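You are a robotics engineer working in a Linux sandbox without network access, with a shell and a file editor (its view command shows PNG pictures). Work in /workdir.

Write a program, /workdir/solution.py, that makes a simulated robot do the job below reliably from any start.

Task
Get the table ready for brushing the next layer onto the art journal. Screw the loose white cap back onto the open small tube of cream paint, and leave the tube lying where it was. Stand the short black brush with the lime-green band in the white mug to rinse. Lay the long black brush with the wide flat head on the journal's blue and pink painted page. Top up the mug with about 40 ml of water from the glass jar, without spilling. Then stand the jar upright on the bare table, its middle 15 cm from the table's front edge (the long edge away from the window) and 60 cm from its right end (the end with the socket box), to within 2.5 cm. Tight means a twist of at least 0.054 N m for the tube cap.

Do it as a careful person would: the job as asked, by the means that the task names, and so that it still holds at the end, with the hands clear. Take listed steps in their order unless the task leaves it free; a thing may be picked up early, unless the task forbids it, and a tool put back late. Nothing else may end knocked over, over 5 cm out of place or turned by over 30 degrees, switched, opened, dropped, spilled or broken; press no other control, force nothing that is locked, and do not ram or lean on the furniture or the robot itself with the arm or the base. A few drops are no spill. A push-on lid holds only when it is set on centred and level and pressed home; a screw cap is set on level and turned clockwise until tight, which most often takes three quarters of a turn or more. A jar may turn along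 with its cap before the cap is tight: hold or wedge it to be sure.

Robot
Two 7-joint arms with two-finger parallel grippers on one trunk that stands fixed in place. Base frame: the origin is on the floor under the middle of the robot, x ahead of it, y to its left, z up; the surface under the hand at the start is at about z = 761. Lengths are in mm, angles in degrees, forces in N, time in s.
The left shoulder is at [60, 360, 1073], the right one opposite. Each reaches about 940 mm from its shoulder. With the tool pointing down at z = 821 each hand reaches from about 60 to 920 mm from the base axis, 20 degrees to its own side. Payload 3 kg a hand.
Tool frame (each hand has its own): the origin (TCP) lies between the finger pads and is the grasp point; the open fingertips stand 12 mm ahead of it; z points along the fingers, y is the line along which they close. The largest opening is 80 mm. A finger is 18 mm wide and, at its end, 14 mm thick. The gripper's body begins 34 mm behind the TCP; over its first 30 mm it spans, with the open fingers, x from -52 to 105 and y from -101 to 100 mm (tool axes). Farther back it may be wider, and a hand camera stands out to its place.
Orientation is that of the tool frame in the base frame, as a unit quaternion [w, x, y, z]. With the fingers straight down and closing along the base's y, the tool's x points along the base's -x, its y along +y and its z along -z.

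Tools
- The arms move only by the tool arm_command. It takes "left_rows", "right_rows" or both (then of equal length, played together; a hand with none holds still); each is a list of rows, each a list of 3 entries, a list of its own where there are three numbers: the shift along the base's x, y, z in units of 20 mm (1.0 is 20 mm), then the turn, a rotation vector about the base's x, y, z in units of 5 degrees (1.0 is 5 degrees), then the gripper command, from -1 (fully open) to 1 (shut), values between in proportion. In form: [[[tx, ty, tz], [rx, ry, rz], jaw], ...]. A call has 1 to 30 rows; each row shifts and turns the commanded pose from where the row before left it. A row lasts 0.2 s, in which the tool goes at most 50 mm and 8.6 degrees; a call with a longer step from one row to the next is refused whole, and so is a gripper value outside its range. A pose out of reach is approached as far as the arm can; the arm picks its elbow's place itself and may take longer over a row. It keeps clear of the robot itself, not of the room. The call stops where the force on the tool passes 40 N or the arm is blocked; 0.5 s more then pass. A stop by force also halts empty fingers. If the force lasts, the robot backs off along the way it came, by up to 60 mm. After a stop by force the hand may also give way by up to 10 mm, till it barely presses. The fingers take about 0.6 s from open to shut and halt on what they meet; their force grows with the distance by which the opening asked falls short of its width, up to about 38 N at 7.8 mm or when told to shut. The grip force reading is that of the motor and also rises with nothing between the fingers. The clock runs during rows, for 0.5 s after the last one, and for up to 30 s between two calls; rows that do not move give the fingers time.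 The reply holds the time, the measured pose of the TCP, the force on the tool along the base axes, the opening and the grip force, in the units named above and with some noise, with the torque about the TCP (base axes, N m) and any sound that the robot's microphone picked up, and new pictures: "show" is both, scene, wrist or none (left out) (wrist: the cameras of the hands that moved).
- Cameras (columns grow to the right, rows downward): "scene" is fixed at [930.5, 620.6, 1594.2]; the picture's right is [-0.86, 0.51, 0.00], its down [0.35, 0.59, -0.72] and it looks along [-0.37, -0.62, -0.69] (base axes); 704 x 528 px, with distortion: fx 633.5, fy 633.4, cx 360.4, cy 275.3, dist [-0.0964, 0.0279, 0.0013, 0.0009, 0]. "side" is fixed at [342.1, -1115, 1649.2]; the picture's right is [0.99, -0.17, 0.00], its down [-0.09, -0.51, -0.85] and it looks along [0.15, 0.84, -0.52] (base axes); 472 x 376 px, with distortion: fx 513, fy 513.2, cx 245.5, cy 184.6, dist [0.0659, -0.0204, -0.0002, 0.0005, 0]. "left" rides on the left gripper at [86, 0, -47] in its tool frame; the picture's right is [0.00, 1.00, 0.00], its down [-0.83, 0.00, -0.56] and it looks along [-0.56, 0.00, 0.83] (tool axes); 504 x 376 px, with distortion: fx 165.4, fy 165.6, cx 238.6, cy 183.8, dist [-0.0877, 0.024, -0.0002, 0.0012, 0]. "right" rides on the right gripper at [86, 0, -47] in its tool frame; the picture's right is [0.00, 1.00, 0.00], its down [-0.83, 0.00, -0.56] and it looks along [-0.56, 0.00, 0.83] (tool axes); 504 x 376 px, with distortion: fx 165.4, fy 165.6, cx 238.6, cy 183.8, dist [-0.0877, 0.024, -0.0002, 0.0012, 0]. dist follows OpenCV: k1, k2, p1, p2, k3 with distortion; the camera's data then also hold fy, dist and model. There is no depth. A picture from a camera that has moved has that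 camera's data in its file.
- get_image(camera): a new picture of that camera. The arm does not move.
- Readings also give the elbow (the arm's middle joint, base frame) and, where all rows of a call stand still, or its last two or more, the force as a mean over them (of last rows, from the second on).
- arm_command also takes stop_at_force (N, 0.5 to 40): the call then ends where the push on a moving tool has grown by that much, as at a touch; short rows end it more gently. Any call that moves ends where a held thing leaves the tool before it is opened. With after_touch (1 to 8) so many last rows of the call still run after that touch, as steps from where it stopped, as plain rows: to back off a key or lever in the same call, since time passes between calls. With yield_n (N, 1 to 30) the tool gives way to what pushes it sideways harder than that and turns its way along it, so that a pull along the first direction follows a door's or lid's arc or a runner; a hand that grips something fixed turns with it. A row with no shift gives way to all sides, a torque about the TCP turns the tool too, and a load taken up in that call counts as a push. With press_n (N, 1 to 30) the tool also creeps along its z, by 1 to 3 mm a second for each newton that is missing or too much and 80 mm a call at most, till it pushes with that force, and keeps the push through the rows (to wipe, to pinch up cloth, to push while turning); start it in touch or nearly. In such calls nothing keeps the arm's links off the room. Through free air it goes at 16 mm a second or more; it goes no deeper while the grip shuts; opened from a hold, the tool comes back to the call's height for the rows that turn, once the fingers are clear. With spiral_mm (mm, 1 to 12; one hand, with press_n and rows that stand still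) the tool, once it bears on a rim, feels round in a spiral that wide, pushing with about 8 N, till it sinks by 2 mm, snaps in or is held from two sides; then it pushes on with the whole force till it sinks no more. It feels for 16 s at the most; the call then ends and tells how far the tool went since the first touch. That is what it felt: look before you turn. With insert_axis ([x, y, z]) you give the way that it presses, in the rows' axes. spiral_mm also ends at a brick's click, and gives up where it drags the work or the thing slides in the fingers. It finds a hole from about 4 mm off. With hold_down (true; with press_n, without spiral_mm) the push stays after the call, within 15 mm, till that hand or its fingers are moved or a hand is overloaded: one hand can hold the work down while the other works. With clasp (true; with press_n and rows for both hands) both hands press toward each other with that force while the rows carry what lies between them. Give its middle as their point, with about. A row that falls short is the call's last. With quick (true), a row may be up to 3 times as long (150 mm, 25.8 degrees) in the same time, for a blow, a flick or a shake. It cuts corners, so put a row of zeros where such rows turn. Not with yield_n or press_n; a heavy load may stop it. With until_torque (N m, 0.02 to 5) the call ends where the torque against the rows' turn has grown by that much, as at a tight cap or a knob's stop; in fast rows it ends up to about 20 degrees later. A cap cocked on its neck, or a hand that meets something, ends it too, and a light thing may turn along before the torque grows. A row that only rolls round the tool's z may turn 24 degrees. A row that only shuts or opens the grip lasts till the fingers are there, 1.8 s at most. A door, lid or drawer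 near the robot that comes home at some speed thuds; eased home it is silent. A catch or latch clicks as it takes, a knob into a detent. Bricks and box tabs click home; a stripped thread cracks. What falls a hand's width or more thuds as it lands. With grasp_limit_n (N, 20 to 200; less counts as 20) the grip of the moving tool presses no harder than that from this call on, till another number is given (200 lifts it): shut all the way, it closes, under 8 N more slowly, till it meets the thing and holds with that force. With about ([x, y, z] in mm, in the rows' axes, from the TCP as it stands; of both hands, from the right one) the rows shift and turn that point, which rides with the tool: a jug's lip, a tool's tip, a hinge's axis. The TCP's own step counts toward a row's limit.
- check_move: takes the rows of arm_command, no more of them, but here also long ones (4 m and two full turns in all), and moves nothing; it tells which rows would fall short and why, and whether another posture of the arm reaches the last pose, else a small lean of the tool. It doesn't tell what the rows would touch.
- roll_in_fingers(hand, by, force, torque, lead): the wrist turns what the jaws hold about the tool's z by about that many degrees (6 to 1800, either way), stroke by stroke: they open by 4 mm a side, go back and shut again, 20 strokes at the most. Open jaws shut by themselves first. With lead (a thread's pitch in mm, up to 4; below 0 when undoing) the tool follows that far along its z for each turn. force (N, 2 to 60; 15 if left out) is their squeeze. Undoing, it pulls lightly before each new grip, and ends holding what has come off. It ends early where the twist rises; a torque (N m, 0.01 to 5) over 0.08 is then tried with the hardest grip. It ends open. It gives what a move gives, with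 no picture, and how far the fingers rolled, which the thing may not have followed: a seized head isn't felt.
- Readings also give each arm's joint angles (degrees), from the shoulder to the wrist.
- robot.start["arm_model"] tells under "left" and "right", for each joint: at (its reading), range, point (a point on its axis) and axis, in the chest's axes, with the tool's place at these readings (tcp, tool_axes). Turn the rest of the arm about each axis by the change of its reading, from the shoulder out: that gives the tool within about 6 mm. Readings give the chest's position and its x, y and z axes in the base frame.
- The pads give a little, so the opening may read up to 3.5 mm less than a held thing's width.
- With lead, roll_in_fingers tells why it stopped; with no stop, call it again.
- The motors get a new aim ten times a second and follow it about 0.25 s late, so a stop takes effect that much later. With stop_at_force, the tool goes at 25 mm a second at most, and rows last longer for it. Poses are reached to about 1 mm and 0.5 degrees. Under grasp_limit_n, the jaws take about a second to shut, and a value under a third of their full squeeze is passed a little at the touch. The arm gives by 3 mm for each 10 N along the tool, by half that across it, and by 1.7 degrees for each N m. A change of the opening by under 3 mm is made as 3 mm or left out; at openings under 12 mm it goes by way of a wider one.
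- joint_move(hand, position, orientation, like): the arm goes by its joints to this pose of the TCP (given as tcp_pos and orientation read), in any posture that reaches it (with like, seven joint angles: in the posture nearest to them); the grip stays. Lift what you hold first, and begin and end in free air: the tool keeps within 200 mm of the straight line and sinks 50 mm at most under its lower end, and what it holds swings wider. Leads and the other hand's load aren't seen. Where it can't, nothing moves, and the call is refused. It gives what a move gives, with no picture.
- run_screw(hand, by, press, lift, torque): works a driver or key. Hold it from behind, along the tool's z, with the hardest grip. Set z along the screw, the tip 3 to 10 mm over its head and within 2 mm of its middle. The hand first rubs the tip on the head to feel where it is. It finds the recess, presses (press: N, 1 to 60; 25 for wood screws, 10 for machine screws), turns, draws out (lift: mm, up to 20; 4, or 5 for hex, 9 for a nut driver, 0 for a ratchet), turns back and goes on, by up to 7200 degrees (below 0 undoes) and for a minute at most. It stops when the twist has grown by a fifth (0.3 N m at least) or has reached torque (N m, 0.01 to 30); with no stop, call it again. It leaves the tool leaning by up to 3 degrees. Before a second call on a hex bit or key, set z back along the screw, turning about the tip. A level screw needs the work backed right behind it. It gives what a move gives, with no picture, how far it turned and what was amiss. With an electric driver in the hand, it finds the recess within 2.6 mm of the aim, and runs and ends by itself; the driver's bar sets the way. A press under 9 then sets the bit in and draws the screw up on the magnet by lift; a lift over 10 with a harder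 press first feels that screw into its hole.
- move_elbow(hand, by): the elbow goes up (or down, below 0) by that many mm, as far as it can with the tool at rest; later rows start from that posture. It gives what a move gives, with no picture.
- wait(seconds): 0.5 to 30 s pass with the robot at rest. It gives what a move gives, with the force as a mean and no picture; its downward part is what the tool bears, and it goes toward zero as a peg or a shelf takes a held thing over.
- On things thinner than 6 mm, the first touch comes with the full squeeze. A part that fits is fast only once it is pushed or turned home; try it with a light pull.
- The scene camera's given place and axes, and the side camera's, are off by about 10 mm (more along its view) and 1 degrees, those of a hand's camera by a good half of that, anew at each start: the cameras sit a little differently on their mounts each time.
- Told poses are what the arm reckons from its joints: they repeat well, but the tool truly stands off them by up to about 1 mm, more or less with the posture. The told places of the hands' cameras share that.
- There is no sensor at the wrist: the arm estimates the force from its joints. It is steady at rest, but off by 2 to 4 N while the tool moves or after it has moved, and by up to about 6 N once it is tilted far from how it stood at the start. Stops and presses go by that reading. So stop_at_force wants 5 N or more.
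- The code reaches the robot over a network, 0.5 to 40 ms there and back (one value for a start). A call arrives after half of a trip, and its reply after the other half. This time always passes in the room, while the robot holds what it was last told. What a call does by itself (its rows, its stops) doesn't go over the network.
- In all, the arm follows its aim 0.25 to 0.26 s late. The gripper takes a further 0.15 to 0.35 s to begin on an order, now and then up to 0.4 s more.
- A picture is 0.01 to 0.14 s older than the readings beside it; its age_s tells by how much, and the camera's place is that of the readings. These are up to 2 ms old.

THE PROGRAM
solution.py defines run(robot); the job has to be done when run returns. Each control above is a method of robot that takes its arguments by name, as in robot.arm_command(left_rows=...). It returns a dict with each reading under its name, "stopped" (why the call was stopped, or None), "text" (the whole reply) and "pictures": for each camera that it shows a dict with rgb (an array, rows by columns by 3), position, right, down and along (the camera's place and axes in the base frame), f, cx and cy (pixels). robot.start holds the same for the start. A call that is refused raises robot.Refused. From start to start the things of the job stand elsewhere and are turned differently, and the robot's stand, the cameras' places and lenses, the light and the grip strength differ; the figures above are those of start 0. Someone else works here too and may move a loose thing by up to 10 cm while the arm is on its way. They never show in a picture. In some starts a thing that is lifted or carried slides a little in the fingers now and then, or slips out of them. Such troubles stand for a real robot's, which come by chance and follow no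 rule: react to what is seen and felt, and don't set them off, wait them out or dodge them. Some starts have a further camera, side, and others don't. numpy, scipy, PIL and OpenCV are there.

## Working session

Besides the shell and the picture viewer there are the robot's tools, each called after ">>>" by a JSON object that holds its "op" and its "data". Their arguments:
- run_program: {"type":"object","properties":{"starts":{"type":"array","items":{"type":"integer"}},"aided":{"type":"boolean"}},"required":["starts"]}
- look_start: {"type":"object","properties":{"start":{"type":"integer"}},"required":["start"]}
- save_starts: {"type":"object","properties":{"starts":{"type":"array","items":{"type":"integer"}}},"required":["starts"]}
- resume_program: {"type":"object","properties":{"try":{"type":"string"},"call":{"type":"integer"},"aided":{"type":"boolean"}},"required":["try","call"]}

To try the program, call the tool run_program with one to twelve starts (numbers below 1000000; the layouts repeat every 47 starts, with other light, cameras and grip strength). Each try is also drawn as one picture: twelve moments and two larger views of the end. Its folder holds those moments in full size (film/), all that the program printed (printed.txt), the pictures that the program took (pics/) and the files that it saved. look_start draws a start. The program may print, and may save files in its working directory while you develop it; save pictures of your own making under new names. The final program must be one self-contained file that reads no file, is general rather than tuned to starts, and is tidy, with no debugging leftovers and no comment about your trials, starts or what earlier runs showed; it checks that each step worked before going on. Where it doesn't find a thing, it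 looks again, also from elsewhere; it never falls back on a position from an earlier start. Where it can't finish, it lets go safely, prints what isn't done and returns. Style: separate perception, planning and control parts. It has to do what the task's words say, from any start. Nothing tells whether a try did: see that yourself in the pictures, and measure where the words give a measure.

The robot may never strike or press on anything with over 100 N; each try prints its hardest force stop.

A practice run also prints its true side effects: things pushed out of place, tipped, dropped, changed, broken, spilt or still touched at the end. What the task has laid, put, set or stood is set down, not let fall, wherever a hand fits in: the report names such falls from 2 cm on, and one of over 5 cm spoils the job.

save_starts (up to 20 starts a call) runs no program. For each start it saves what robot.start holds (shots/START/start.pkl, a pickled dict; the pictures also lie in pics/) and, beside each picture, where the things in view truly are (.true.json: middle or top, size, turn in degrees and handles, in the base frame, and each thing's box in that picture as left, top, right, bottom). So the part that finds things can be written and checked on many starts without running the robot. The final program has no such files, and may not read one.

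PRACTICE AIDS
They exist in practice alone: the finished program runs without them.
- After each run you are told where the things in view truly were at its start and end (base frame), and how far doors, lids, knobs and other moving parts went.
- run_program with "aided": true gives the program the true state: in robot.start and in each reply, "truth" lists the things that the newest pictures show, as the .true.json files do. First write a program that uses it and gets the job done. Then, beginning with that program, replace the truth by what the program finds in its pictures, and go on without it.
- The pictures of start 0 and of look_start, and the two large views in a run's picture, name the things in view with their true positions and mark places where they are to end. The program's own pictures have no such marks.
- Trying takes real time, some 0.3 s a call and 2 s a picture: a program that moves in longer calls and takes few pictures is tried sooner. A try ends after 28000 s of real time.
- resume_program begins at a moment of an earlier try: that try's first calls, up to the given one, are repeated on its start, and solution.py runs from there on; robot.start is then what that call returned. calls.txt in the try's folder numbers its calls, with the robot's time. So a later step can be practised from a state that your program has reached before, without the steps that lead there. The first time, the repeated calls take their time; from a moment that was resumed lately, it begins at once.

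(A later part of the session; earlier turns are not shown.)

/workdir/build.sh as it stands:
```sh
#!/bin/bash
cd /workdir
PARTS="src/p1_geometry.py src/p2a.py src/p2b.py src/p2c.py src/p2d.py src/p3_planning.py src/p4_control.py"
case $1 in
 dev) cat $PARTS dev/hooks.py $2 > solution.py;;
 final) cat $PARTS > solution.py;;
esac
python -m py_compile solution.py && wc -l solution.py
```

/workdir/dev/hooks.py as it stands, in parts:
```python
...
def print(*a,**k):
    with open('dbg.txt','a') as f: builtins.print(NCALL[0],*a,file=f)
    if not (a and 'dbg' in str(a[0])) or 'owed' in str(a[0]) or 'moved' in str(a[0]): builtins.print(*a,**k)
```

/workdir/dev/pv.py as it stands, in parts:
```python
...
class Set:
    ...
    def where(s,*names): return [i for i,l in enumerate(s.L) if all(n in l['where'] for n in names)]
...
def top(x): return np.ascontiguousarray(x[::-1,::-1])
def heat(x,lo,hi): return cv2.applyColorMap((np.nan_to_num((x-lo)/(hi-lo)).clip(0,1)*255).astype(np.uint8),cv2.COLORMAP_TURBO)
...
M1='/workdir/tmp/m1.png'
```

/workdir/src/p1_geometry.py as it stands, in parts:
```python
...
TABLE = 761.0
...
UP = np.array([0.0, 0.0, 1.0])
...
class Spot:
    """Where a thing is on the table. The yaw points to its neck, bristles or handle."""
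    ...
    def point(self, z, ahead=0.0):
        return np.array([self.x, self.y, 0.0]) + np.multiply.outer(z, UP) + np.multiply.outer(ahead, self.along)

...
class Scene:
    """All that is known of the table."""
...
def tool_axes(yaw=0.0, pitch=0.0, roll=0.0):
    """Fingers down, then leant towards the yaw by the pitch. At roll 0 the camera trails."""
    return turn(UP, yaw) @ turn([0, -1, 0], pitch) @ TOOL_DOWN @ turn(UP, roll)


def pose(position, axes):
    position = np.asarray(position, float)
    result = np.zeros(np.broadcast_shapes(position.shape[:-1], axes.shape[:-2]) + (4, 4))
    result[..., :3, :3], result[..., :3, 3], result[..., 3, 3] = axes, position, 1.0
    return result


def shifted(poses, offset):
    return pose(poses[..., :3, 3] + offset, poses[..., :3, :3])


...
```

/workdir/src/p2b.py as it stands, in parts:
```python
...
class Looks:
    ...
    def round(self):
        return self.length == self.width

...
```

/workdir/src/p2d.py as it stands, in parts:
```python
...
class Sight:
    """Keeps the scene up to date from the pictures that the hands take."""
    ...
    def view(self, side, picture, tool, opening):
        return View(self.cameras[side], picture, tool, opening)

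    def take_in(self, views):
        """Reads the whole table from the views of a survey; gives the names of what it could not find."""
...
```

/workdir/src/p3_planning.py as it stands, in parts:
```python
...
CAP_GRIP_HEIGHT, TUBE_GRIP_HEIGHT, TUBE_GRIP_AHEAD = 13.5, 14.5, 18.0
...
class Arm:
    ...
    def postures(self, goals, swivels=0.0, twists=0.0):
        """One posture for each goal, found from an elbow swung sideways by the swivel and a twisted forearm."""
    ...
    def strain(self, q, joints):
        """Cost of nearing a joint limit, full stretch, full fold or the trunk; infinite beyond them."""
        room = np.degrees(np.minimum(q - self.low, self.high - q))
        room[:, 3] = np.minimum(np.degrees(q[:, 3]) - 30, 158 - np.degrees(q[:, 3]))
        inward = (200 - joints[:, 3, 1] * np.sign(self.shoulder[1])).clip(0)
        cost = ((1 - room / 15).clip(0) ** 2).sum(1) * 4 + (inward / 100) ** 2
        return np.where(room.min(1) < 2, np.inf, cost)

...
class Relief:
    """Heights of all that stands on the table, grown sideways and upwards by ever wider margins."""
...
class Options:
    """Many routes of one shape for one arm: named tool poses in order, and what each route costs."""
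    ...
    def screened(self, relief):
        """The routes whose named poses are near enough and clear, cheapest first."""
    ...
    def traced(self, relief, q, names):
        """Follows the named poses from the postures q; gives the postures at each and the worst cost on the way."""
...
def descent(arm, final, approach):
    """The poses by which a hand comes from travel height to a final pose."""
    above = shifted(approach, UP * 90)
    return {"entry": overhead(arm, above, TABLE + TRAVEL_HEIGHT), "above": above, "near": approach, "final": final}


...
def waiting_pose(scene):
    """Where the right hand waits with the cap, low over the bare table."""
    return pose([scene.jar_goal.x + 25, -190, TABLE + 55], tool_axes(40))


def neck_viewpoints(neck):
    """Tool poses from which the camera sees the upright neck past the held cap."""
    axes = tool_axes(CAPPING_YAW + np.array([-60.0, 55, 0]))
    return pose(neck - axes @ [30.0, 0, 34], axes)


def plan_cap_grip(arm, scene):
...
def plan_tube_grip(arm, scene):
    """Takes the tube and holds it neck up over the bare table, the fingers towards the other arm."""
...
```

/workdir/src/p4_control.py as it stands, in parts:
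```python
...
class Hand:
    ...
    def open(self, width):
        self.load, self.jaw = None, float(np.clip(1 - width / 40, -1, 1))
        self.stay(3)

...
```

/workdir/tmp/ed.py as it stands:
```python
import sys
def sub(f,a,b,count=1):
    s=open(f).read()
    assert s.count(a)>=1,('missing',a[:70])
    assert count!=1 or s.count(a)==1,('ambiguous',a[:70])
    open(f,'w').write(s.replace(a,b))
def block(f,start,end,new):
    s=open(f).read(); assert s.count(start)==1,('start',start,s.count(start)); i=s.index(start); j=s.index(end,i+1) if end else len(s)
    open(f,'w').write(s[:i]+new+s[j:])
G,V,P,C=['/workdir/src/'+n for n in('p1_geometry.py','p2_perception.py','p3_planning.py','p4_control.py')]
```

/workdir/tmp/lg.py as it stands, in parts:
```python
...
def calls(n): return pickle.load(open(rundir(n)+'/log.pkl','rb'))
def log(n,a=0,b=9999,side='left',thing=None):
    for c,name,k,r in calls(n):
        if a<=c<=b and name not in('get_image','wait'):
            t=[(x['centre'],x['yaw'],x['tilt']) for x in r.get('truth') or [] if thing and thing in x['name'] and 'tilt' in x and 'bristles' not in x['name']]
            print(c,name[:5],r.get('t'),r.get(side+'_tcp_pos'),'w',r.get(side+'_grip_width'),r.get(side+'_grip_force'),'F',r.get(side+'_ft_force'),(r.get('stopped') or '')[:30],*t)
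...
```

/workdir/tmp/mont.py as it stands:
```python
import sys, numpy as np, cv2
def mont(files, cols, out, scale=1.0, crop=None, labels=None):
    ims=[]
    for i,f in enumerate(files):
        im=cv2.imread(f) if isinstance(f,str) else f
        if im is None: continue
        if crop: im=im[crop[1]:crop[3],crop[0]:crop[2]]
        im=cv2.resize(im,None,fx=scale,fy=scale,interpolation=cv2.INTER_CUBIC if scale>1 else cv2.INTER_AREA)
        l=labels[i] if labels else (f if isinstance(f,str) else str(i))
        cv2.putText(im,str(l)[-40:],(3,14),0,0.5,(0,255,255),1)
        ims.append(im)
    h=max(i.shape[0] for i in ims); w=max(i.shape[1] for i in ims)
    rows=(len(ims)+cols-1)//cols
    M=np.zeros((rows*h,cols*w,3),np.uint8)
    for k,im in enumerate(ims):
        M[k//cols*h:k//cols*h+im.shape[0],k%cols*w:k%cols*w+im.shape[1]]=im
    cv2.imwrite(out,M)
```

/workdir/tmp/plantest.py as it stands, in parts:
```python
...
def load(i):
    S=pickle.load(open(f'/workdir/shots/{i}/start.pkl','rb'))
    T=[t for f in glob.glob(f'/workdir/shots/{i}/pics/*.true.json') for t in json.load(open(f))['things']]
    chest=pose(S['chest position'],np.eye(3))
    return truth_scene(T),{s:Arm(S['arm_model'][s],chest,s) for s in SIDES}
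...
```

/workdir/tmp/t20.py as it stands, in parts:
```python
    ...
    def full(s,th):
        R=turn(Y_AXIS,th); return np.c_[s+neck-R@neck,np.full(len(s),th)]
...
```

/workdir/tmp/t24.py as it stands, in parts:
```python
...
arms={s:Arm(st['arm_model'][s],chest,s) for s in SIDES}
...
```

View /workdir/runs/030_start5/film.png

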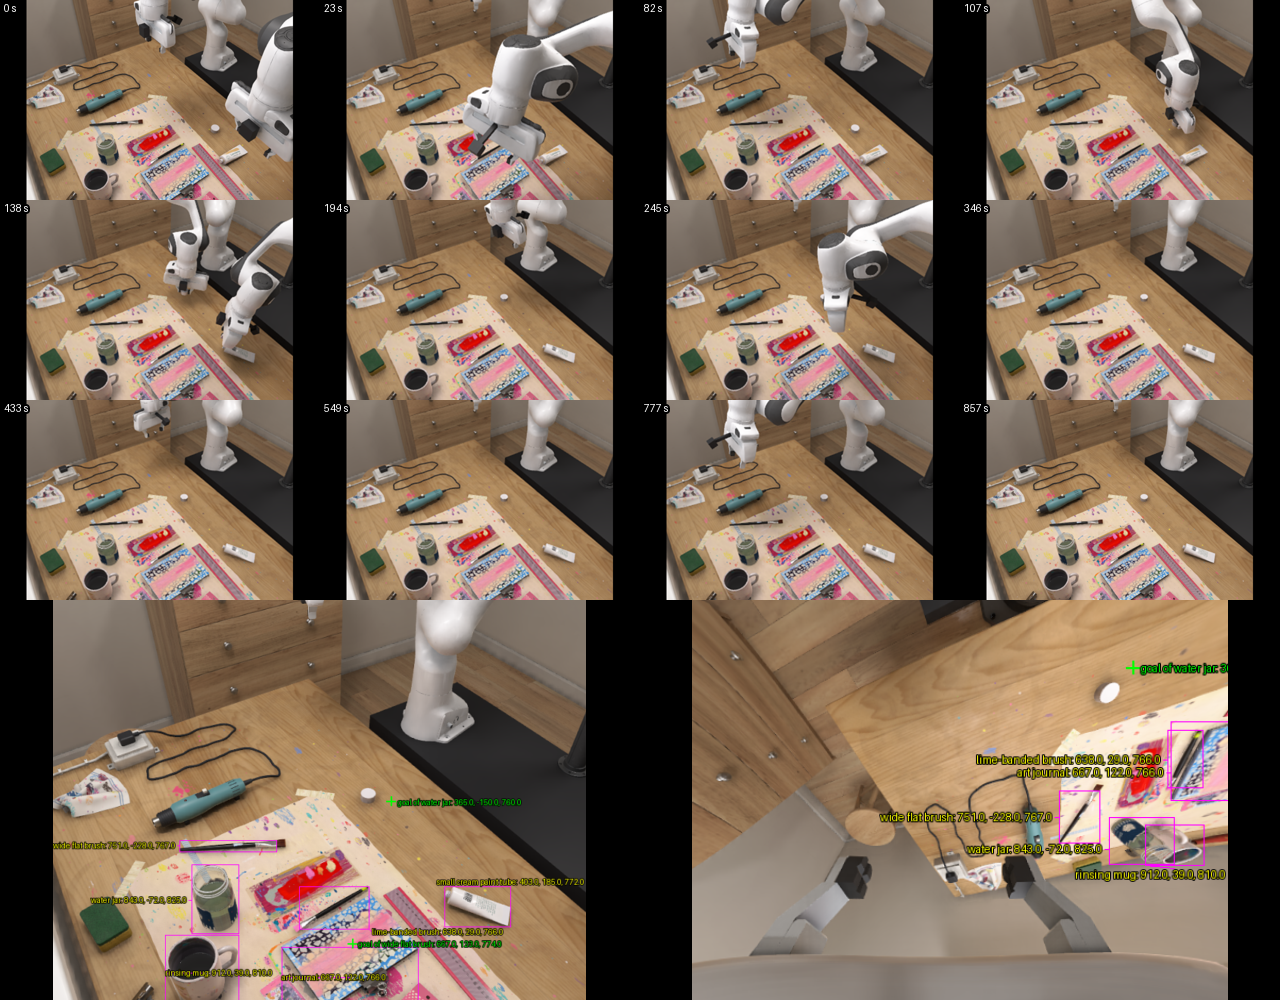

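```bash
cd /workdir; sed -n 330,470p src/p3_planning.py; cat tmp/t24.py
```

```text
        if len(tried) > (12 if best else 40) or best and route.cost + 1 > best.cost:
            break
        tried.add(kind_of(route))
        following = sequel(route)
        if following and (best is None or route.cost + following.cost < best.cost):
            best = replace(route, cost=route.cost + following.cost)
    return best


def posture_kind(route, stage):
    return route.side, *np.degrees(route.postures[stage]) // 20


def waiting_pose(scene):
    """Where the right hand waits with the cap, low over the bare table."""
    return pose([scene.jar_goal.x + 25, -190, TABLE + 55], tool_axes(40))


def neck_viewpoints(neck):
    """Tool poses from which the camera sees the upright neck past the held cap."""
    axes = tool_axes(CAPPING_YAW + np.array([-60.0, 55, 0]))
    return pose(neck - axes @ [30.0, 0, 34], axes)


def plan_cap_grip(arm, scene):
    yaw, = combinations(np.arange(-120.0, 181, 15))
    grips = pose(scene.things["cap"].point(TABLE + CAP_GRIP_HEIGHT), tool_axes(yaw))
    poses = descent(arm, grips, shifted(grips, UP * 45))
    neck = np.array([scene.jar_goal.x + 60, 60, TABLE + 200])
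    later = {"waiting": waiting_pose(scene)} | {f"view {i}": stop for i, stop in enumerate(neck_viewpoints(neck))}
    poses |= {"lifted": poses["near"]} | {name: np.tile(stop, (len(yaw), 1, 1)) for name, stop in later.items()}
    return cheapest([feasible_routes(Options(arm, poses, np.abs(yaw - 20) / 180, 56, "final"), Relief(scene, ["cap"]))])


def tube_grip(scene, tube):
    return pose(tube.point(TABLE + TUBE_GRIP_HEIGHT, TUBE_GRIP_AHEAD), tool_axes(tube.yaw, TUBE_SLOPE))


def tube_transfer(level, other, round_about):
    """Two poses between a hold of the level tube and another hold of it, and the cost of that way round."""
    yaw = yaw_of(level[:, :3, 1]) - 90
    way = wrap(yaw_of(other[:, :3, 1]) - 90 - yaw)
    way = way - 360 * np.sign(way) * round_about
    pitch = np.degrees(np.arccos((-other[:, 2, 2]).clip(-1, 1)))
    turned, tipped = (pose((level + share * (other - level))[:, :3, 3] * [1, 1, 0] + UP * height[:, None], tool_axes(yaw + share * way, lean))
                      for share, lean, height in ((0.45, TUBE_SLOPE, level[:, 2, 3] + 15), (0.8, pitch / 2, other[:, 2, 3])))
    return turned, tipped, np.where(np.abs(way) < 300, np.abs(way) / 180, np.inf)


def tube_options(arm, poses, cost, held):
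    """Routes with the tube; held is the tool's pose as seen from the plain grip of tube_grip."""
    held = np.broadcast_to(held, (len(cost), 4, 4))
    crimp = carried(np.linalg.inv(held), np.array([[TUBE_GRIP_AHEAD + TUBE_LENGTH / 2, y, 0] for y in (-26, 0, 26)]))
    return Options(arm, poses, cost, 66, "final", crimp, ("lifted", "turned", "tipped", "shown"), {"held": held})


def plan_tube_grip(arm, scene):
    """Takes the tube and holds it neck up over the bare table, the fingers towards the other arm."""
    x, y, height, yaw, round_about = combinations([60.0, 20, 100], [0.0, 60, 120], [150.0, 175, 200], [-90.0, -75, -105], [0, 1])
    shown = pose(np.stack([scene.jar_goal.x + x, y, TABLE + height], -1), tool_axes(yaw, 90))
    grips = np.tile(tube_grip(scene, scene.things["tube"]), (len(x), 1, 1))
    near = shifted(grips, UP * 55)
    turned, tipped, cost = tube_transfer(near, shown, round_about)
    poses = descent(arm, grips, near) | {"lifted": near, "turned": turned, "tipped": tipped, "shown": shown}
    cost = cost + np.abs(x - 60) / 80 + np.abs(y - 40) / 150 + (height - 150) / 60 + np.abs(yaw + 90) / 30
    return cheapest([feasible_routes(tube_options(arm, poses, cost, np.eye(4)), Relief(scene, ["tube"]))])


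def plan_tube_return(arm, scene, start, posture, held, home):
    starts, finals = np.tile(start @ np.linalg.inv(held), (2, 1, 1)), np.tile(tube_grip(scene, home), (2, 1, 1))
    near = shifted(finals, UP * 55)
    turned, tipped, cost = tube_transfer(near, starts, np.arange(2))
    poses = {"start": starts, "tipped": tipped, "turned": turned, "near": near, "final": finals}
    options = tube_options(arm, {name: plain @ held for name, plain in poses.items()}, cost, held)
    return cheapest([feasible_routes(options, Relief(scene, ["tube"]), posture)])


def plan_tube_shift(arms, scene, home):
    """Takes a strayed tube in any way that lets the hand lay it back at its home."""
    lean, roll = combinations([0.0, 18, -18, 33, -33], [0.0, 180])
    held = pose(-UP * np.abs(lean)[:, None] / 10, turn([0, 1, 0], lean) @ turn(UP, roll))
    grips, relief, routes = tube_grip(scene, scene.things["tube"]) @ held, Relief(scene, ["tube"]), []
    for arm in arms.values():
        poses = descent(arm, grips, shifted(grips, UP * 55)) | {"lifted": shifted(grips, UP * 55)}
        routes += feasible_routes(tube_options(arm, poses, np.abs(lean) / 20, held), relief)
    return with_sequel(routes, lambda route: posture_kind(route, "lifted"),
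                       lambda route: plan_tube_return(arms[route.side], scene, route.poses["lifted"], route.postures["lifted"],
                                                      route.notes["held"], home))


def brush_grip(scene, name, shape):
    """Pinches of a lying brush, one for each row of shape: distance from the tip, pitch, roll, cant and skew.

    Also gives where the brush's tip and end then are in the tool frame, and the way to a close journal edge.
    """
    brush, length, radius = scene.things[name], BRUSH_LENGTH[name], BRUSH_RADIUS[name]
    reach, pitch, roll, cant, skew = shape.T
    page = scene.things["page"]
    floor = TABLE + PAGE_HEIGHT * on_page(page, brush.point(0.0))
    opening = brush_opening(np.abs(skew).max())
    axes = turn(brush.along, cant) @ tool_axes(brush.yaw, pitch, roll)
    lowest = (finger_points(opening) @ np.swapaxes(axes, 1, 2))[..., 2].min(1)
    upward = turn(brush.along, cant) @ UP
    position = brush.point(floor + radius, length / 2 - reach) + upward * ((0.8 - radius - lowest) / upward[:, 2])[:, None]
    held = carried(np.linalg.inv(pose(position, axes)), brush.point(floor + radius, [length / 2, -length / 2]))
    outward = heading(brush.yaw + 90) * np.sign((page.point(0.0) - position) @ heading(brush.yaw + 90))[:, None]
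    along, gaps = combinations([-FINGER_HALF_WIDTH, FINGER_HALF_WIDTH], np.arange(0, 30, 0.25))
    blocked = on_page(page, position[:, None] + along[:, None] * brush.along + gaps[:, None] * outward[:, None], 1.0)
    slack = np.where(blocked & (floor == TABLE), gaps, np.inf).min(1) - FINGER_THICKNESS - radius
    squeeze = (opening / 2 - radius - 0.45 * slack).clip(0, opening / 2 - radius + 0.5)
    return pose(position - outward * squeeze[:, None], turn(UP, skew) @ axes), held, outward * (squeeze > 2)[:, None]


def brush_opening(skew):
    return 22.0 + 0.4 * abs(skew)


def brush_grip_options(arm, scene, name, from_tip, cost_of, skew):
    shape = np.stack(combinations(from_tip, [0.0, -12, 12, -22, 22, -30, 30, -37, 37, -44, 44], [0.0, 180],
                                  np.array([0.0, -1.3, 1.3]) * BRUSH_RADIUS[name], [skew]), -1)
    grips, held, _ = brush_grip(scene, name, shape)
    riding_up = (np.abs(shape[:, 1]) > 15) * ((np.abs(shape[:, 1]) + abs(skew) - 60).clip(0) / 15) ** 2
    cost = cost_of(shape[:, 0]) + (shape[:, 1] / 25) ** 2 + np.abs(shape[:, 3]) / 4 + (skew / 20) ** 2 + riding_up
    return Options(arm, descent(arm, grips, shifted(grips, UP * 40)), cost, brush_opening(skew), "final",
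                   notes={"held": held, "shape": shape})


def rod_points(ends):
    return ends[..., :1, :] + np.linspace(0, 1, 24)[:, None] * (ends[..., 1:, :] - ends[..., :1, :])


def brush_hull(name, held):
    """Points round a held brush, in the tool frame."""
    return (rod_points(held)[:, None] + points_at(0, [-2.6, 2.6], [-1.6, 1.6]) * BRUSH_RADIUS[name]).reshape(-1, 3)


def plan_laying(arm, scene, name, held, middles, yaws, cost):
    """Lays a held brush level with its middle at one of the given points."""
    along = unit(held[0] - held[1])
    across = unit(np.array([0.0, 1, 0]) - along * along[1])
    normal = np.cross(along, across)
import sys; sys.path.insert(0,'/workdir/dev')
from pv import *
import pv, builtins
warnings.simplefilter('ignore')
st=pickle.load(open('/workdir/shots/0/start.pkl','rb'))
chest=pose(st['chest position'],np.transpose(st['chest axes']))
arms={s:Arm(st['arm_model'][s],chest,s) for s in SIDES}
def scene_of(r):
    f=f'/workdir/tmp/scene_{r}.pkl'
    if os.path.exists(f): return pickle.load(open(f,'rb'))
    S=Set(r); sc=Scene(); si=Sight(sc); pv.print=lambda *a:None
    si.take_in([si.view(l['side'],l['pic'],l['pose'],l['width']) for l in S.L[:11]]); pickle.dump(sc,open(f,'wb')); return sc
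if __name__=='__main__':
  for r in sys.argv[1:]:
    sc=scene_of(r); route=plan_pouring(arms,sc); side=route.side; arm=arms[side]
    print(r,side,route.cost,{k:np.degrees(v).round() for k,v in route.postures.items() if k in('lifted','beside','peak')})
    for c,n,k,rr in calls(r)[56:]:
        if n=='arm_command': print('   ',c,rr[side+'_tcp_pos'],rr[side+'_joint angles'],[x for x in rr['text'].split('\n') if 'reach' in x]); last=rr
    sc.things.pop('jar'); P=pose(last[side+'_tcp_pos'],Rotation.from_quat(np.roll(last[side+'_orientation'],-1)).as_matrix())
    for q in (route.postures['beside'],np.radians(last[side+'_joint angles'])):
        s=plan_jar_setting(arm,sc,P,q,route.notes['held'],sc.jar_goal); print(s and s.cost)
```

```bash
cd /workdir; cat src/p2c.py | sed -n 1,96p; cat > tmp/t36.py <<'EOF'
exec(open('/workdir/tmp/t24.py').read().split("if __name__")[0])
S=Set('30_5'); sc=Scene(); si=Sight(sc); pv.print=lambda *a:None
idx=S.where('survey'); print(idx[:30])
for k in (0,1):
    si.take_in([si.view(l['side'],l['pic'],l['pose'],l['width']) for l in [S.L[i] for i in idx[11*k:11*k+11]]])
    print(sc.things, sc.jar_goal); r=plan_cap_grip(arms['right'],sc); print(r and r.cost)
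    cv2.imwrite(f'/workdir/tmp/cl{k}.png',cv2.resize(top(heat(sc.clutter,0,60)),None,fx=2,fy=2,interpolation=0))
pickle.dump(sc,open('/workdir/tmp/sc5.pkl','wb'))
mont([cv2.imread(f'/workdir/tmp/cl{k}.png') for k in (0,1)],2,M1,1,None,['0','1'])
EOF
python tmp/t36.py
```

```text
def likeness(colours, tint, tolerance):
    """From 1 for colours of this tint, however bright, down to 0 for others."""
    return np.exp(-((colours - colours[..., 1:2] - tint) ** 2).sum(-1) / tolerance ** 2)


def table_edge(views, inside, yaws, length, reach):
    """The first straight line, going from a point towards one of the yaws, at which the wood ends. Gives a spot on it."""
    depths, outward = np.arange(0.0, reach, 2), heading(yaws)[:, None, None]
    points = inside + depths[:, None, None] * outward + np.linspace(-0.5, 0.5, 24)[:, None] * length * heading(yaws + 90)[:, None, None]
    layers = []
    for view in views:
        wood, inner, outer = (view.colours(points + offset * outward) for offset in (-14, -2.5, 2.5))
        step = likeness(wood, WOOD_TINT, 0.15) * np.tanh(1.5 * np.linalg.norm(inner - outer, axis=-1))
        layers.append(np.where(view.sharpness(points) > 0.14, step, np.nan))
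    strength = ndimage.gaussian_filter1d(np.nan_to_num(median_of(np.array(layers))).mean(-1), 1.5, 1)
    if strength.max() < 0.1:
        return None
    first = np.argmax(strength.max(0) > 0.5 * strength.max())
    way, depth = np.unravel_index(strength[:, :first + 12].argmax(), (len(yaws), len(depths[:first + 12])))
    return Spot(*(inside + depths[depth] * heading(yaws[way]))[:2], yaws[way])


def find_jar_goal(views, page):
    front = table_edge(views, page.point(TABLE - 1) * [1, 0, 1] - X_AXIS * 150, 180 + np.arange(-8, 8.1, 0.5), 600, 450)
    if front is None:
        return None
    end = table_edge(views, front.point(TABLE - 1, -JAR_FROM_FRONT) + heading(front.yaw + 90) * 350, np.array([front.yaw + 90]), 220, 700)
    return end and Spot(*end.point(0.0, -JAR_FROM_RIGHT)[:2])


def handle_direction(views, mug):
    """The side on which the views show a thin grey loop beside the mug."""
    loop = np.array([[48, 54, 61, 65, 67, 68, 67, 64, 60, 54], [0.0] * 10, [80, 80, 76, 70, 63, 55, 48, 40, 32, 27]]).T
    yaws = np.arange(-180.0, 180, 3)
    points, ridges = carried(pose(mug.point(TABLE), turn(UP, yaws)), loop), []
    for view in views:
        across = 8.5 * unit(np.cross(np.gradient(points, axis=1), points - view.centre))
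        middle, left, right = (view.colours(points + side * across) for side in (0, -1, 1))
        ridge = np.linalg.norm(2 * middle - left - right, axis=-1) - np.linalg.norm(left - right, axis=-1)
        greyer = np.minimum((middle - left) @ VIOLET, (middle - right) @ VIOLET)
        support = likeness(middle, MUG_TINT, 0.1) * (np.tanh(3 * ridge) + np.tanh(3 * greyer))
        sight = points[..., None, :] + np.arange(0, 150, 6)[:, None] * unit(view.centre - points)[..., None, :] - mug.point(TABLE)
        hidden = ((np.linalg.norm(sight[..., :2], axis=-1) < MUG_RADIUS + 3) & (sight[..., 2] < MUG_HEIGHT + 3)).any(-1)
        ridges.append(np.where(hidden, np.nan, support * view.sharpness(points) ** 2))
    ridges = np.concatenate(ridges, 1)
    score = np.nansum(ridges - np.nanmedian(ridges), 1) / np.sqrt(np.isfinite(ridges).sum(1) + 4)
    return float(yaws[ndimage.gaussian_filter1d(score, 0.8, mode="wrap").argmax()])


def height_map(views, hidden):
    """For each cell of the table, the height at which the views agree best on its colour.

    The hidden point sets are blanked out of the views.
    """
    views = [copy.copy(view) for view in views]
    for view in views:
        view.image = cv2.GaussianBlur(view.image, (0, 0), 0.6)
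        for points in hidden:
            view.blank(points, 2)

    def layers(z):
        points = CLUTTER_GRID.points(TABLE + z)
        return np.array([np.where(view.sharpness(points)[..., None] > 0.16, view.colours(points), np.nan) for view in views])

    def discord(colours):
        return np.nansum(np.minimum(np.linalg.norm(colours - median_of(colours), axis=-1), 0.4), 0)

    ground = layers(0)
    exposures = median_of((ground - median_of(ground)).reshape(len(views), -1, 3).transpose(1, 0, 2))[:, None, None]
    ground -= exposures
    heights, gains = np.arange(0.0, 100, 6), []
    for z in heights:
        raised = layers(z) - exposures + 0 * ground
        gain = (discord(ground + 0 * raised) - discord(raised)) / (np.isfinite(raised[..., 0]).sum(0) + 1)
        gain -= 0.25 * np.nan_to_num(likeness(median_of(raised), WOOD_TINT, 0.15)) * (z > 0)
        gains.append(cv2.GaussianBlur(gain.astype(np.float32), (0, 0), 1.8) - 0.0009 * z - 0.008 * (z > 0))
    best = heights[np.argmax(gains, 0)].astype(np.float32)
    return cv2.morphologyEx(cv2.medianBlur(best, 5), cv2.MORPH_OPEN, np.ones((3, 3)))


def find_clutter(views, scene):
    """The heights of whatever stands on the table besides the things of the job."""
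    things, cells = scene.things, CLUTTER_GRID.points(0)[..., :2]
    heights = height_map(views, [things[name].point(TABLE) + np.vstack([ring(radius + 2, 0), ring(radius + 2, top)])
                                 for name, radius, top in (("mug", MUG_RADIUS, MUG_HEIGHT), ("jar", JAR_RADIUS, JAR_HEIGHT))])
    keep = (heights > 12) & (cells > [scene.jar_goal.x - JAR_FROM_FRONT + 40, scene.jar_goal.y - JAR_FROM_RIGHT]).all(-1)
    for name, spot in things.items():
        if name in BRUSH_LENGTH:
            keep &= (np.abs((cells - [spot.x, spot.y]) @ turn(UP, spot.yaw)[:2, :2]) > [BRUSH_LENGTH[name] / 2 + 14, 14]).any(-1)
        elif name != "page":
            keep &= LOOKS[name].outside(cells - [spot.x, spot.y], spot.yaw) > 22
    labels, _ = ndimage.label(keep)
    keep &= (np.bincount(labels.ravel()) > 30)[labels]
    return cv2.dilate(np.where(keep, heights + 6, 0).astype(np.float32), np.ones((3, 3)))
[0, 1, 2, 3, 4, 5, 6, 7, 8, 9, 10, 17, 18, 19, 20, 21, 22, 23, 24, 25, 26, 27, 28, 29, 30, 31, 32, 33, 34, 35]
{'page': Spot(x=667.9000000000001, y=123.1, yaw=1.3641852265019603), 'mug': Spot(x=930.0, y=38.7, yaw=177.0), 'jar': Spot(x=843.5999999999999, y=-70.8, yaw=0.0), 'tube': Spot(x=429.7, y=180.0, yaw=-0.2913344721004186), 'cap': Spot(x=400.8, y=40.8, yaw=0.0), 'long brush': Spot(x=744.660440805201, y=-223.38670115839406, yaw=152.62530187457608), 'short brush': Spot(x=644.4000000000001, y=29.7, yaw=1.227766703851764)} Spot(x=np.float64(371.9000000000001), y=np.float64(-148.0), yaw=0.0)
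2.053803529733443
{'page': Spot(x=667.9000000000001, y=123.1, yaw=-178.79951700067826), 'mug': Spot(x=930.0, y=38.8, yaw=177.0), 'jar': Spot(x=843.7, y=-71.1, yaw=0.0), 'tube': Spot(x=402.7783073766283, y=187.5599462319664, yaw=-53.06822639770153), 'cap': Spot(x=396.9, y=-189.2, yaw=0.0), 'long brush': Spot(x=744.860440805201, y=-223.58670115839405, yaw=152.62530187457608), 'short brush': Spot(x=644.4000000000001, y=29.7, yaw=1.227766703851764)} Spot(x=np.float64(371.9000000000001), y=np.float64(-148.0), yaw=0.0)
None
```

View /workdir/tmp/m1.png

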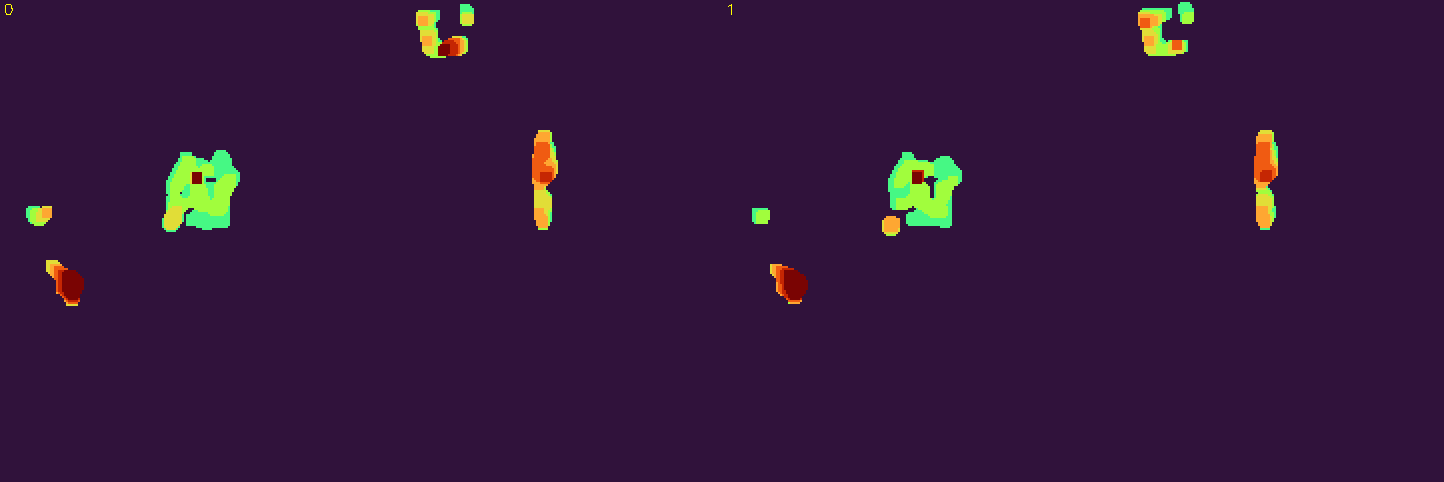

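```bash
cd /workdir; cat > tmp/t37.py <<'EOF'
exec(open('/workdir/tmp/t24.py').read().split("if __name__")[0])
sc=pickle.load(open('/workdir/tmp/sc5.pkl','rb')); arm=arms['right']
yaw=np.arange(-120.0,181,15); grips=pose(sc.things['cap'].point(TABLE+CAP_GRIP_HEIGHT),tool_axes(yaw))
poses=descent(arm,grips,shifted(grips,UP*45)); neck=np.array([sc.jar_goal.x+60,60,TABLE+200])
later={"waiting":waiting_pose(sc)}|{f"view {i}":s for i,s in enumerate(neck_viewpoints(neck))}
poses|={"lifted":poses["near"]}|{n:np.tile(s,(len(yaw),1,1)) for n,s in later.items()}
o=Options(arm,poses,np.abs(yaw-20)/180,56,'final'); R=Relief(sc,['cap'])
print(len(o.screened(R).cost))
for sw in (-70,-35,0,35,70):
  q,e=arm.postures(grips,np.full(len(yaw),sw*1.)); i=9; print(sw,np.degrees(q[i]).round(),e[i].round(1))
  names=list(poses); 
  for seq in (names[3::-1],names[3:]):
    qq=q
    for a,b in zip(seq,seq[1:]):
        p,w=o.traced(R,qq,[a,b]); qq=p[b]; print('    ',b,w[i].round(1),np.degrees(qq[i]).round(),end='')
    print()
EOF
python tmp/t37.py
```

```text
21
-70 [ 96.  33. -54. 151.  74.  28. -40.] 0.0
     near 2.5 [108.  26. -69. 155.  59.  28. -30.]     above inf [ 141.   31. -107.  157.   46.   43.  -21.]     entry 2.9 [ 150.   48. -133.  144.   34.   76.  -18.]
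     lifted 2.5 [108.  26. -69. 155.  59.  28. -30.]     waiting 2.7 [103.  22. -65. 155.  55.  25. -52.]     view 0 2.0 [113.  33. -73. 113.  37.  62. -16.]     view 1 0.2 [ 110.   12.  -60.  123.   13.   52. -113.]     view 2 0.0 [112.  23. -66. 116.  25.  57. -66.]
-35 [ 60.  19. -23. 155.  44.  11. -20.] 0.0
     near inf [ 75.   9. -43. 159.  23.  16.  -5.]     above inf [ 77. -18. -54. 159. -26.  35.  31.]     entry inf [ 71. -40. -38. 145. -25.  70.  34.]
     lifted inf [ 75.   9. -43. 159.  23.  16.  -5.]     waiting inf [ 69.   9. -37. 159.  22.  15. -29.]     view 0 inf [ 84.  15. -37. 115.  11.  54.   1.]     view 1 0.0 [  77.    7.  -26.  123.    4.   51. -106.]     view 2 0.0 [ 80.  12. -30. 117.   7.  53. -54.]
0 [ 27.  16.   0. 158.   0.   6.  12.] 0.0
     near inf [ 27.   6.   0. 160.   0.  14.  12.]     above inf [ 27. -12.  -0. 160.  -0.  32.  12.]     entry inf [ 27. -31.   0. 146.  -0.  65.  12.]
     lifted inf [ 27.   6.   0. 160.   0.  14.  12.]     waiting inf [ 23.   7.   3. 160.  -2.  14. -12.]     view 0 inf [ 36.  12.  13. 115.  -3.  53.  10.]     view 1 0.0 [  29.    6.   23.  123.   -3.   51. -101.]     view 2 0.0 [ 33.  11.  19. 117.  -4.  53. -46.]
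35 [ -6.  19.  23. 155. -44.  11.  44.] 0.0
     near inf [-21.   9.  43. 159. -23.  16.  28.]     above inf [-23. -18.  54. 159.  26.  35.  -7.]     entry inf [-17. -40.  38. 145.  25.  70. -10.]
     lifted inf [-21.   9.  43. 159. -23.  16.  28.]     waiting inf [-25.  11.  45. 158. -29.  16.   8.]     view 0 inf [ -6.  21.  58. 114. -21.  56.  23.]     view 1 0.0 [-25.  32.  83. 121. -38.  61. -78.]     view 2 0.0 [-13.  25.  69. 116. -28.  58. -30.]
70 [-42.  33.  54. 151. -74.  28.  64.] 0.0
     near 2.5 [-54.  26.  69. 155. -59.  28.  54.]     above inf [-87.  31. 107. 157. -46.  43.  45.]     entry 2.9 [-96.  48. 133. 144. -34.  76.  42.]
     lifted 2.5 [-54.  26.  69. 155. -59.  28.  54.]     waiting 2.4 [-56.  30.  70. 154. -65.  32.  32.]     view 0 1.5 [-18.  36.  76. 113. -40.  64.  34.]     view 1 0.0 [-26.  54.  91. 118. -57.  75. -66.]     view 2 0.0 [-21.  46.  84. 114. -50.  69. -17.]
```

```bash
cd /workdir; cat > tmp/t38.py <<'EOF'
exec(open('/workdir/tmp/t24.py').read().split("if __name__")[0])
sc=pickle.load(open('/workdir/tmp/sc5.pkl','rb')); arm=arms['right']
print(np.degrees([arm.low,arm.high]).round())
sc.things={k:v for k,v in sc.things.items() if k in('page',)}
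ys=np.arange(360,-281,-40); print('    ',' '.join('%4d'%y for y in ys))
for x in range(560,279,-40):
    row=[]
    for y in ys:
        sc.things['cap']=Spot(x,y); r=plan_cap_grip(arm,sc); row.append('%4.1f'%r.cost if r else '   -')
    print(x,'',' '.join(row),flush=True)
EOF
time python tmp/t38.py; grep -h "the arm is\|fold\|itself" -r runs/0[12]*/calls.txt | head -3; python - <<'EOF'
import sys,glob; sys.path.insert(0,'/workdir/tmp')
from lg import *
import numpy as np
m=[]
for d in glob.glob('/workdir/runs/0[123]*_start*'):
    try: L=pickle.load(open(d+'/log.pkl','rb'))
    except Exception: continue
    for c,n,k,r in L:
        for s in('left','right'):
            if s+'_joint angles' in r: m.append((r[s+'_joint angles'][3],d[-14:],c,s,r[s+'_tcp_pos']))
m.sort(reverse=True); print(m[:3]); print(np.percentile([x[0] for x in m],[90,99,99.9]))
EOF
```

```text
[[-164.  -99. -164.    6. -164.  -33. -209.]
 [ 164.   99.  164.  174.  164.  179.  119.]]
      360  320  280  240  200  160  120   80   40    0  -40  -80 -120 -160 -200 -240 -280
560     -    -    -  2.1  2.1    -    -    -  2.0  2.0  2.0  2.0  2.0  2.0  2.0  2.0  2.0
520     -    -  2.1  2.1  2.1  2.0  2.0  2.0  2.0  2.0  2.0  2.0  2.0  2.0  2.0  2.0  2.0
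480     -  3.4  2.1  2.1  2.1  2.0  2.0  2.1  2.0  2.0  2.0  2.0  2.0  2.1  2.1  2.1  2.1
440     -  2.1  2.1  2.1  2.0  2.0  2.1  2.1  2.1  2.0  2.1  2.1  2.1  2.1  2.1  2.1  2.6
400   2.1  2.1  2.1  2.1  2.1  2.1  2.1  2.1  2.1  2.1  2.1  2.1  2.1  2.2    -    -    -
360   2.1  2.1  2.1  2.1  2.1  2.1  2.1  2.1  2.1  2.1  2.1  2.1  3.0    -    -    -    -
320   2.1  2.1  2.1  2.1  2.1  2.1  2.1  2.1  2.1  2.1  2.1    -    -    -    -    -    -
280   2.1  2.1  2.1  2.1  2.1  2.1  2.1  2.1  2.1  2.3  2.8    -    -    -    -    -    -
[(170.0, 'ns/017_start11', 81, 'right', [375.1, -329.4, 816.1]), (170.0, 'ns/017_start11', 80, 'right', [375.0, -329.4, 816.1]), (170.0, 'ns/017_start11', 79, 'right', [375.2, -329.3, 816.1])]
[149.7    160.3    162.9625]
real	0m36.356s
user	0m36.114s
sys	0m0.232s
```

```bash
cd /workdir; cat > /tmp/e.py <<'EOF'
import sys; sys.path.insert(0,'/workdir/tmp')
from ed import *
sub(P,'''        room[:, 3] = np.minimum(np.degrees(q[:, 3]) - 30, 158 - np.degrees(q[:, 3]))
''','''        room[:, 3] = np.minimum(np.degrees(q[:, 3]) - 30, 0.6 * (170 - np.degrees(q[:, 3])))
''')
EOF
python /tmp/e.py; cat > tmp/t38.py <<'EOF'
exec(open('/workdir/tmp/t24.py').read().split("if __name__")[0])
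sc=pickle.load(open('/workdir/tmp/sc5.pkl','rb')); arm=arms['right']
sc.things={k:v for k,v in sc.things.items() if k in('page',)}; sc.clutter=None
if sys.argv[1]=='cap':
  ys=np.arange(360,-281,-40); print('    ',' '.join('%4d'%y for y in ys))
  for x in range(560,279,-40):
    row=[]
    for y in ys:
        sc.things['cap']=Spot(x,y); r=plan_cap_grip(arm,sc); row.append('%4.1f'%r.cost if r else '   -')
    print(x,'',' '.join(row),flush=True)
else:
  for yaw in (0,-60,60,180):
   ys=np.arange(480,-41,-65); print('%4d'%yaw,' '.join('%4d'%y for y in ys))
   for x in range(540,299,-60):
    row=[]
    for y in ys:
        sc.things['tube']=Spot(x,y,yaw); r=plan_tube_grip(arms['left'],sc); row.append('%4.1f'%r.cost if r else '   -')
    print(x,'',' '.join(row),flush=True)
EOF
python tmp/t38.py cap > /tmp/a.txt & python tmp/t38.py tube; wait; cat /tmp/a.txt
```

```text
   0  480  415  350  285  220  155   90   25  -40
540   0.9  0.8  0.8  0.8    -    -    -    -  1.4
480   1.4  1.2  1.1  1.0  0.8  0.8  0.8  1.0  1.3
420   2.5  2.7  3.0  2.7  2.0  1.3  0.9  1.2  1.2
360     -    -    -    -    -  2.8  1.5  1.5  2.2
300     -    -    -    -    -    -  2.8  1.3  1.7
 -60  480  415  350  285  220  155   90   25  -40
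540   0.5  0.5  0.4  0.4  0.4    -    -  0.4  0.7
480   0.9  0.9  0.8  0.6  0.4  0.4  0.4  0.4  0.6
420   2.1  2.2  1.8  1.5  1.3  0.9  0.4  0.4  0.6
360   5.0    -    -    -  2.6  1.7  1.2  0.4  0.5
300     -    -    -    -    -    -  4.3    -    -
  60  480  415  350  285  220  155   90   25  -40
540   1.3  1.3  1.3  1.2  1.2    -    -  2.4  2.6
480   1.7  1.5  1.5  1.5  1.5  1.8  2.0  2.3  2.4
420   2.5  2.5  2.6  2.3  1.8  1.7  1.7  1.9  2.2
360   4.4    -    -    -  3.5  2.4  2.2  2.3  2.3
300     -    -    -    -    -    -  5.5  5.4  5.3
 180  480  415  350  285  220  155   90   25  -40
540   0.8  0.7  0.6  0.6  0.6  0.6  0.6  0.6  0.6
480   1.1  1.0  0.9  0.8  0.7  0.6  0.6  0.6  0.6
420   2.2  2.2  2.2  2.0  1.6  1.0  0.6  0.6  0.6
360     -    -    -    -  3.4  2.3  1.2  0.6  0.6
300     -    -    -    -    -    -  2.4  1.0  0.6
      360  320  280  240  200  160  120   80   40    0  -40  -80 -120 -160 -200 -240 -280
560     -    -    -  0.5  0.6    -    -    -  0.5  0.5  0.5  0.5  0.5  0.5  0.5  0.5  0.5
520     -    -  0.5  0.5  0.5  0.5  0.5  0.5  0.5  0.5  0.5  0.5  0.5  0.5  0.5  0.5  0.5
480     -  1.9  0.5  0.5  0.5  0.5  0.5  0.5  0.5  0.5  0.5  0.5  0.5  0.5  0.5  0.5  0.5
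440     -  0.7  0.5  0.5  0.5  0.5  0.5  0.5  0.5  0.5  0.5  0.5  0.5  0.5  0.5  0.5  0.7
400   1.7  0.5  0.5  0.5  0.5  0.5  0.5  0.5  0.5  0.5  0.5  0.5  0.5  0.5  1.0  1.5  1.9
360   1.1  0.5  0.5  0.5  0.5  0.5  0.5  0.5  0.5  0.5  0.5  0.5  0.8  1.5  2.3    -    -
320   1.0  0.5  0.5  0.5  0.5  0.5  0.5  0.5  0.5  0.5  0.5  0.8  1.7  2.8    -    -    -
280   1.0  0.5  0.5  0.5  0.5  0.5  0.5  0.5  0.5  0.6  0.7  1.7  3.0    -    -    -    -
```

```bash
cd /workdir; cat > /tmp/e.py <<'EOF'
import sys; sys.path.insert(0,'/workdir/tmp')
from ed import *
block(P,'        room = np.degrees(np.minimum(q - self.low, self.high - q))','        return np.where(room.min(1) < 2','''        room, elbow = np.degrees(np.minimum(q - self.low, self.high - q)), np.degrees(q[:, 3])
        room[:, 3] = np.minimum(elbow - 30, room[:, 3] - 6)
        inward = (200 - joints[:, 3, 1] * np.sign(self.shoulder[1])).clip(0)
        cost = ((1 - room / 15).clip(0) ** 2).sum(1) * 4 + ((elbow - 143).clip(0) / 10) ** 2 + (inward / 100) ** 2
''')
EOF
python /tmp/e.py; cat > tmp/fl.py <<'EOF'
import sys; sys.path.insert(0,'/workdir/tmp')
from lg import *
import numpy as np
r,a,b=sys.argv[1],int(sys.argv[2]),int(sys.argv[3])
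for c,n,k,rep in calls(r):
    if a<=c<=b and n!='get_image':
        s='left' if 'left_rows' in k or k.get('hand')=='left' else 'right' if 'right_rows' in k or k.get('hand')=='right' else (sys.argv[4] if len(sys.argv)>4 else 'left')
        o={x:y for x,y in k.items() if 'rows' not in x and x not in('position','orientation','like')}
        print(c,n,s,len(k.get(s+'_rows',[])),o,rep.get(s+'_tcp_pos'),'F',rep.get(s+'_ft_force'),'w',rep.get(s+'_grip_width'),rep.get(s+'_grip_force'),(rep.get('stopped') or '')[:90])
EOF
python tmp/fl.py 30_3 152 157; python tmp/fl.py 30_3 118 121;  python tmp/fl.py 30_3 131 136; python tmp/fl.py 30_0 152 156; python tmp/fl.py 30_1 152 156
```

```text
153 arm_command left 3 {} [628.0, -133.6, 788.5] F [0.4, 0.4, -0.2] w 23.8 0.1 
154 arm_command left 15 {'stop_at_force': 5.0} [628.3, -135.6, 773.2] F [0.1, 0.5, 2.7] w 23.6 0.0 
155 arm_command left 3 {'grasp_limit_n': 20} [628.4, -135.5, 773.2] F [0.9, -0.9, -0.1] w 16.7 0.0 stopped in row 1 (left hand): the force on the tool passed its limit at 40 N (the readings
156 arm_command left 3 {} [628.2, -135.4, 773.2] F [0.1, -0.8, -0.9] w 11.1 18.2 
157 arm_command left 6 {} [628.7, -135.5, 813.6] F [0.1, 0.1, -0.5] w 11.1 18.5 
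118 arm_command right 3 {} [799.5, -248.0, 791.4] F [-0.2, 0.7, -0.1] w 22.4 0.0 
119 arm_command right 16 {'stop_at_force': 5.0} [799.3, -247.5, 774.4] F [-2.8, 1.8, 1.2] w 22.4 0.1 stopped in row 16 (right hand): the force on the tool changed by as much as was asked; the
120 arm_command right 3 {'grasp_limit_n': 20} [799.2, -247.5, 774.4] F [-2.2, 1.2, 0.8] w 5.8 17.9 
121 arm_command right 6 {} [799.1, -248.0, 814.2] F [-0.6, -0.3, 0.7] w 5.8 18.0 
131 arm_command right 1 {} [884.5, 74.9, 1019.6] F [-2.8, 1.7, -3.6] w 5.8 17.9 
132 arm_command right 23 {'stop_at_force': 6.0} [884.3, 50.8, 920.5] F [-2.9, 1.5, -3.0] w 5.8 17.4 
133 arm_command right 8 {'stop_at_force': 6.0} [884.5, 47.9, 913.2] F [-2.5, 2.4, -3.2] w 5.8 17.9 
134 arm_command right 3 {} [884.5, 47.8, 913.1] F [-2.4, 2.4, -3.1] w 29.8 0.0 
135 arm_command right 7 {} [861.3, 30.7, 928.0] F [-2.5, 1.5, -2.4] w 29.8 0.1 
136 wait left 0 {'seconds': 0.5} [349.8, 529.9, 1111.2] F [0.7, 0.7, 0.4] w 65.6 0.2 
153 arm_command right 3 {} [827.8, -212.5, 790.1] F [-0.6, 1.1, 1.3] w 21.3 0.0 
154 arm_command right 16 {'stop_at_force': 5.0} [827.7, -211.9, 773.4] F [0.5, 1.9, -1.3] w 21.3 0.1 stopped in row 16 (right hand): the force on the tool changed by as much as was asked; the
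155 arm_command right 3 {'grasp_limit_n': 20} [827.4, -212.4, 773.4] F [0.2, 1.0, -2.0] w 11.0 17.3 
156 arm_command right 6 {} [827.8, -212.4, 812.9] F [-0.4, 0.5, -1.1] w 11.0 17.3 
152 arm_command right 3 {'grasp_limit_n': 20} [615.4, -288.6, 773.6] F [-1.2, -0.3, 2.1] w 11.0 17.3 
153 arm_command right 6 {} [616.1, -288.6, 814.0] F [0.2, 0.1, 0.0] w 11.0 17.8 
154 arm_command right 11 {} [615.2, -288.6, 1091.2] F [-0.8, -0.2, 1.0] w 11.0 18.1 
155 joint_move right 0 {'hand': 'right'} [645.0, 24.2, 1090.8] F [-0.9, -1.1, 1.4] w 11.0 17.8 
156 wait left 0 {'seconds': 0.5} [349.9, 530.2, 1110.7] F [-0.4, -0.5, 0.1] w 65.7 0.1 
```

```bash
cd /workdir; ./build.sh dev
```

```text
2218 solution.py
```

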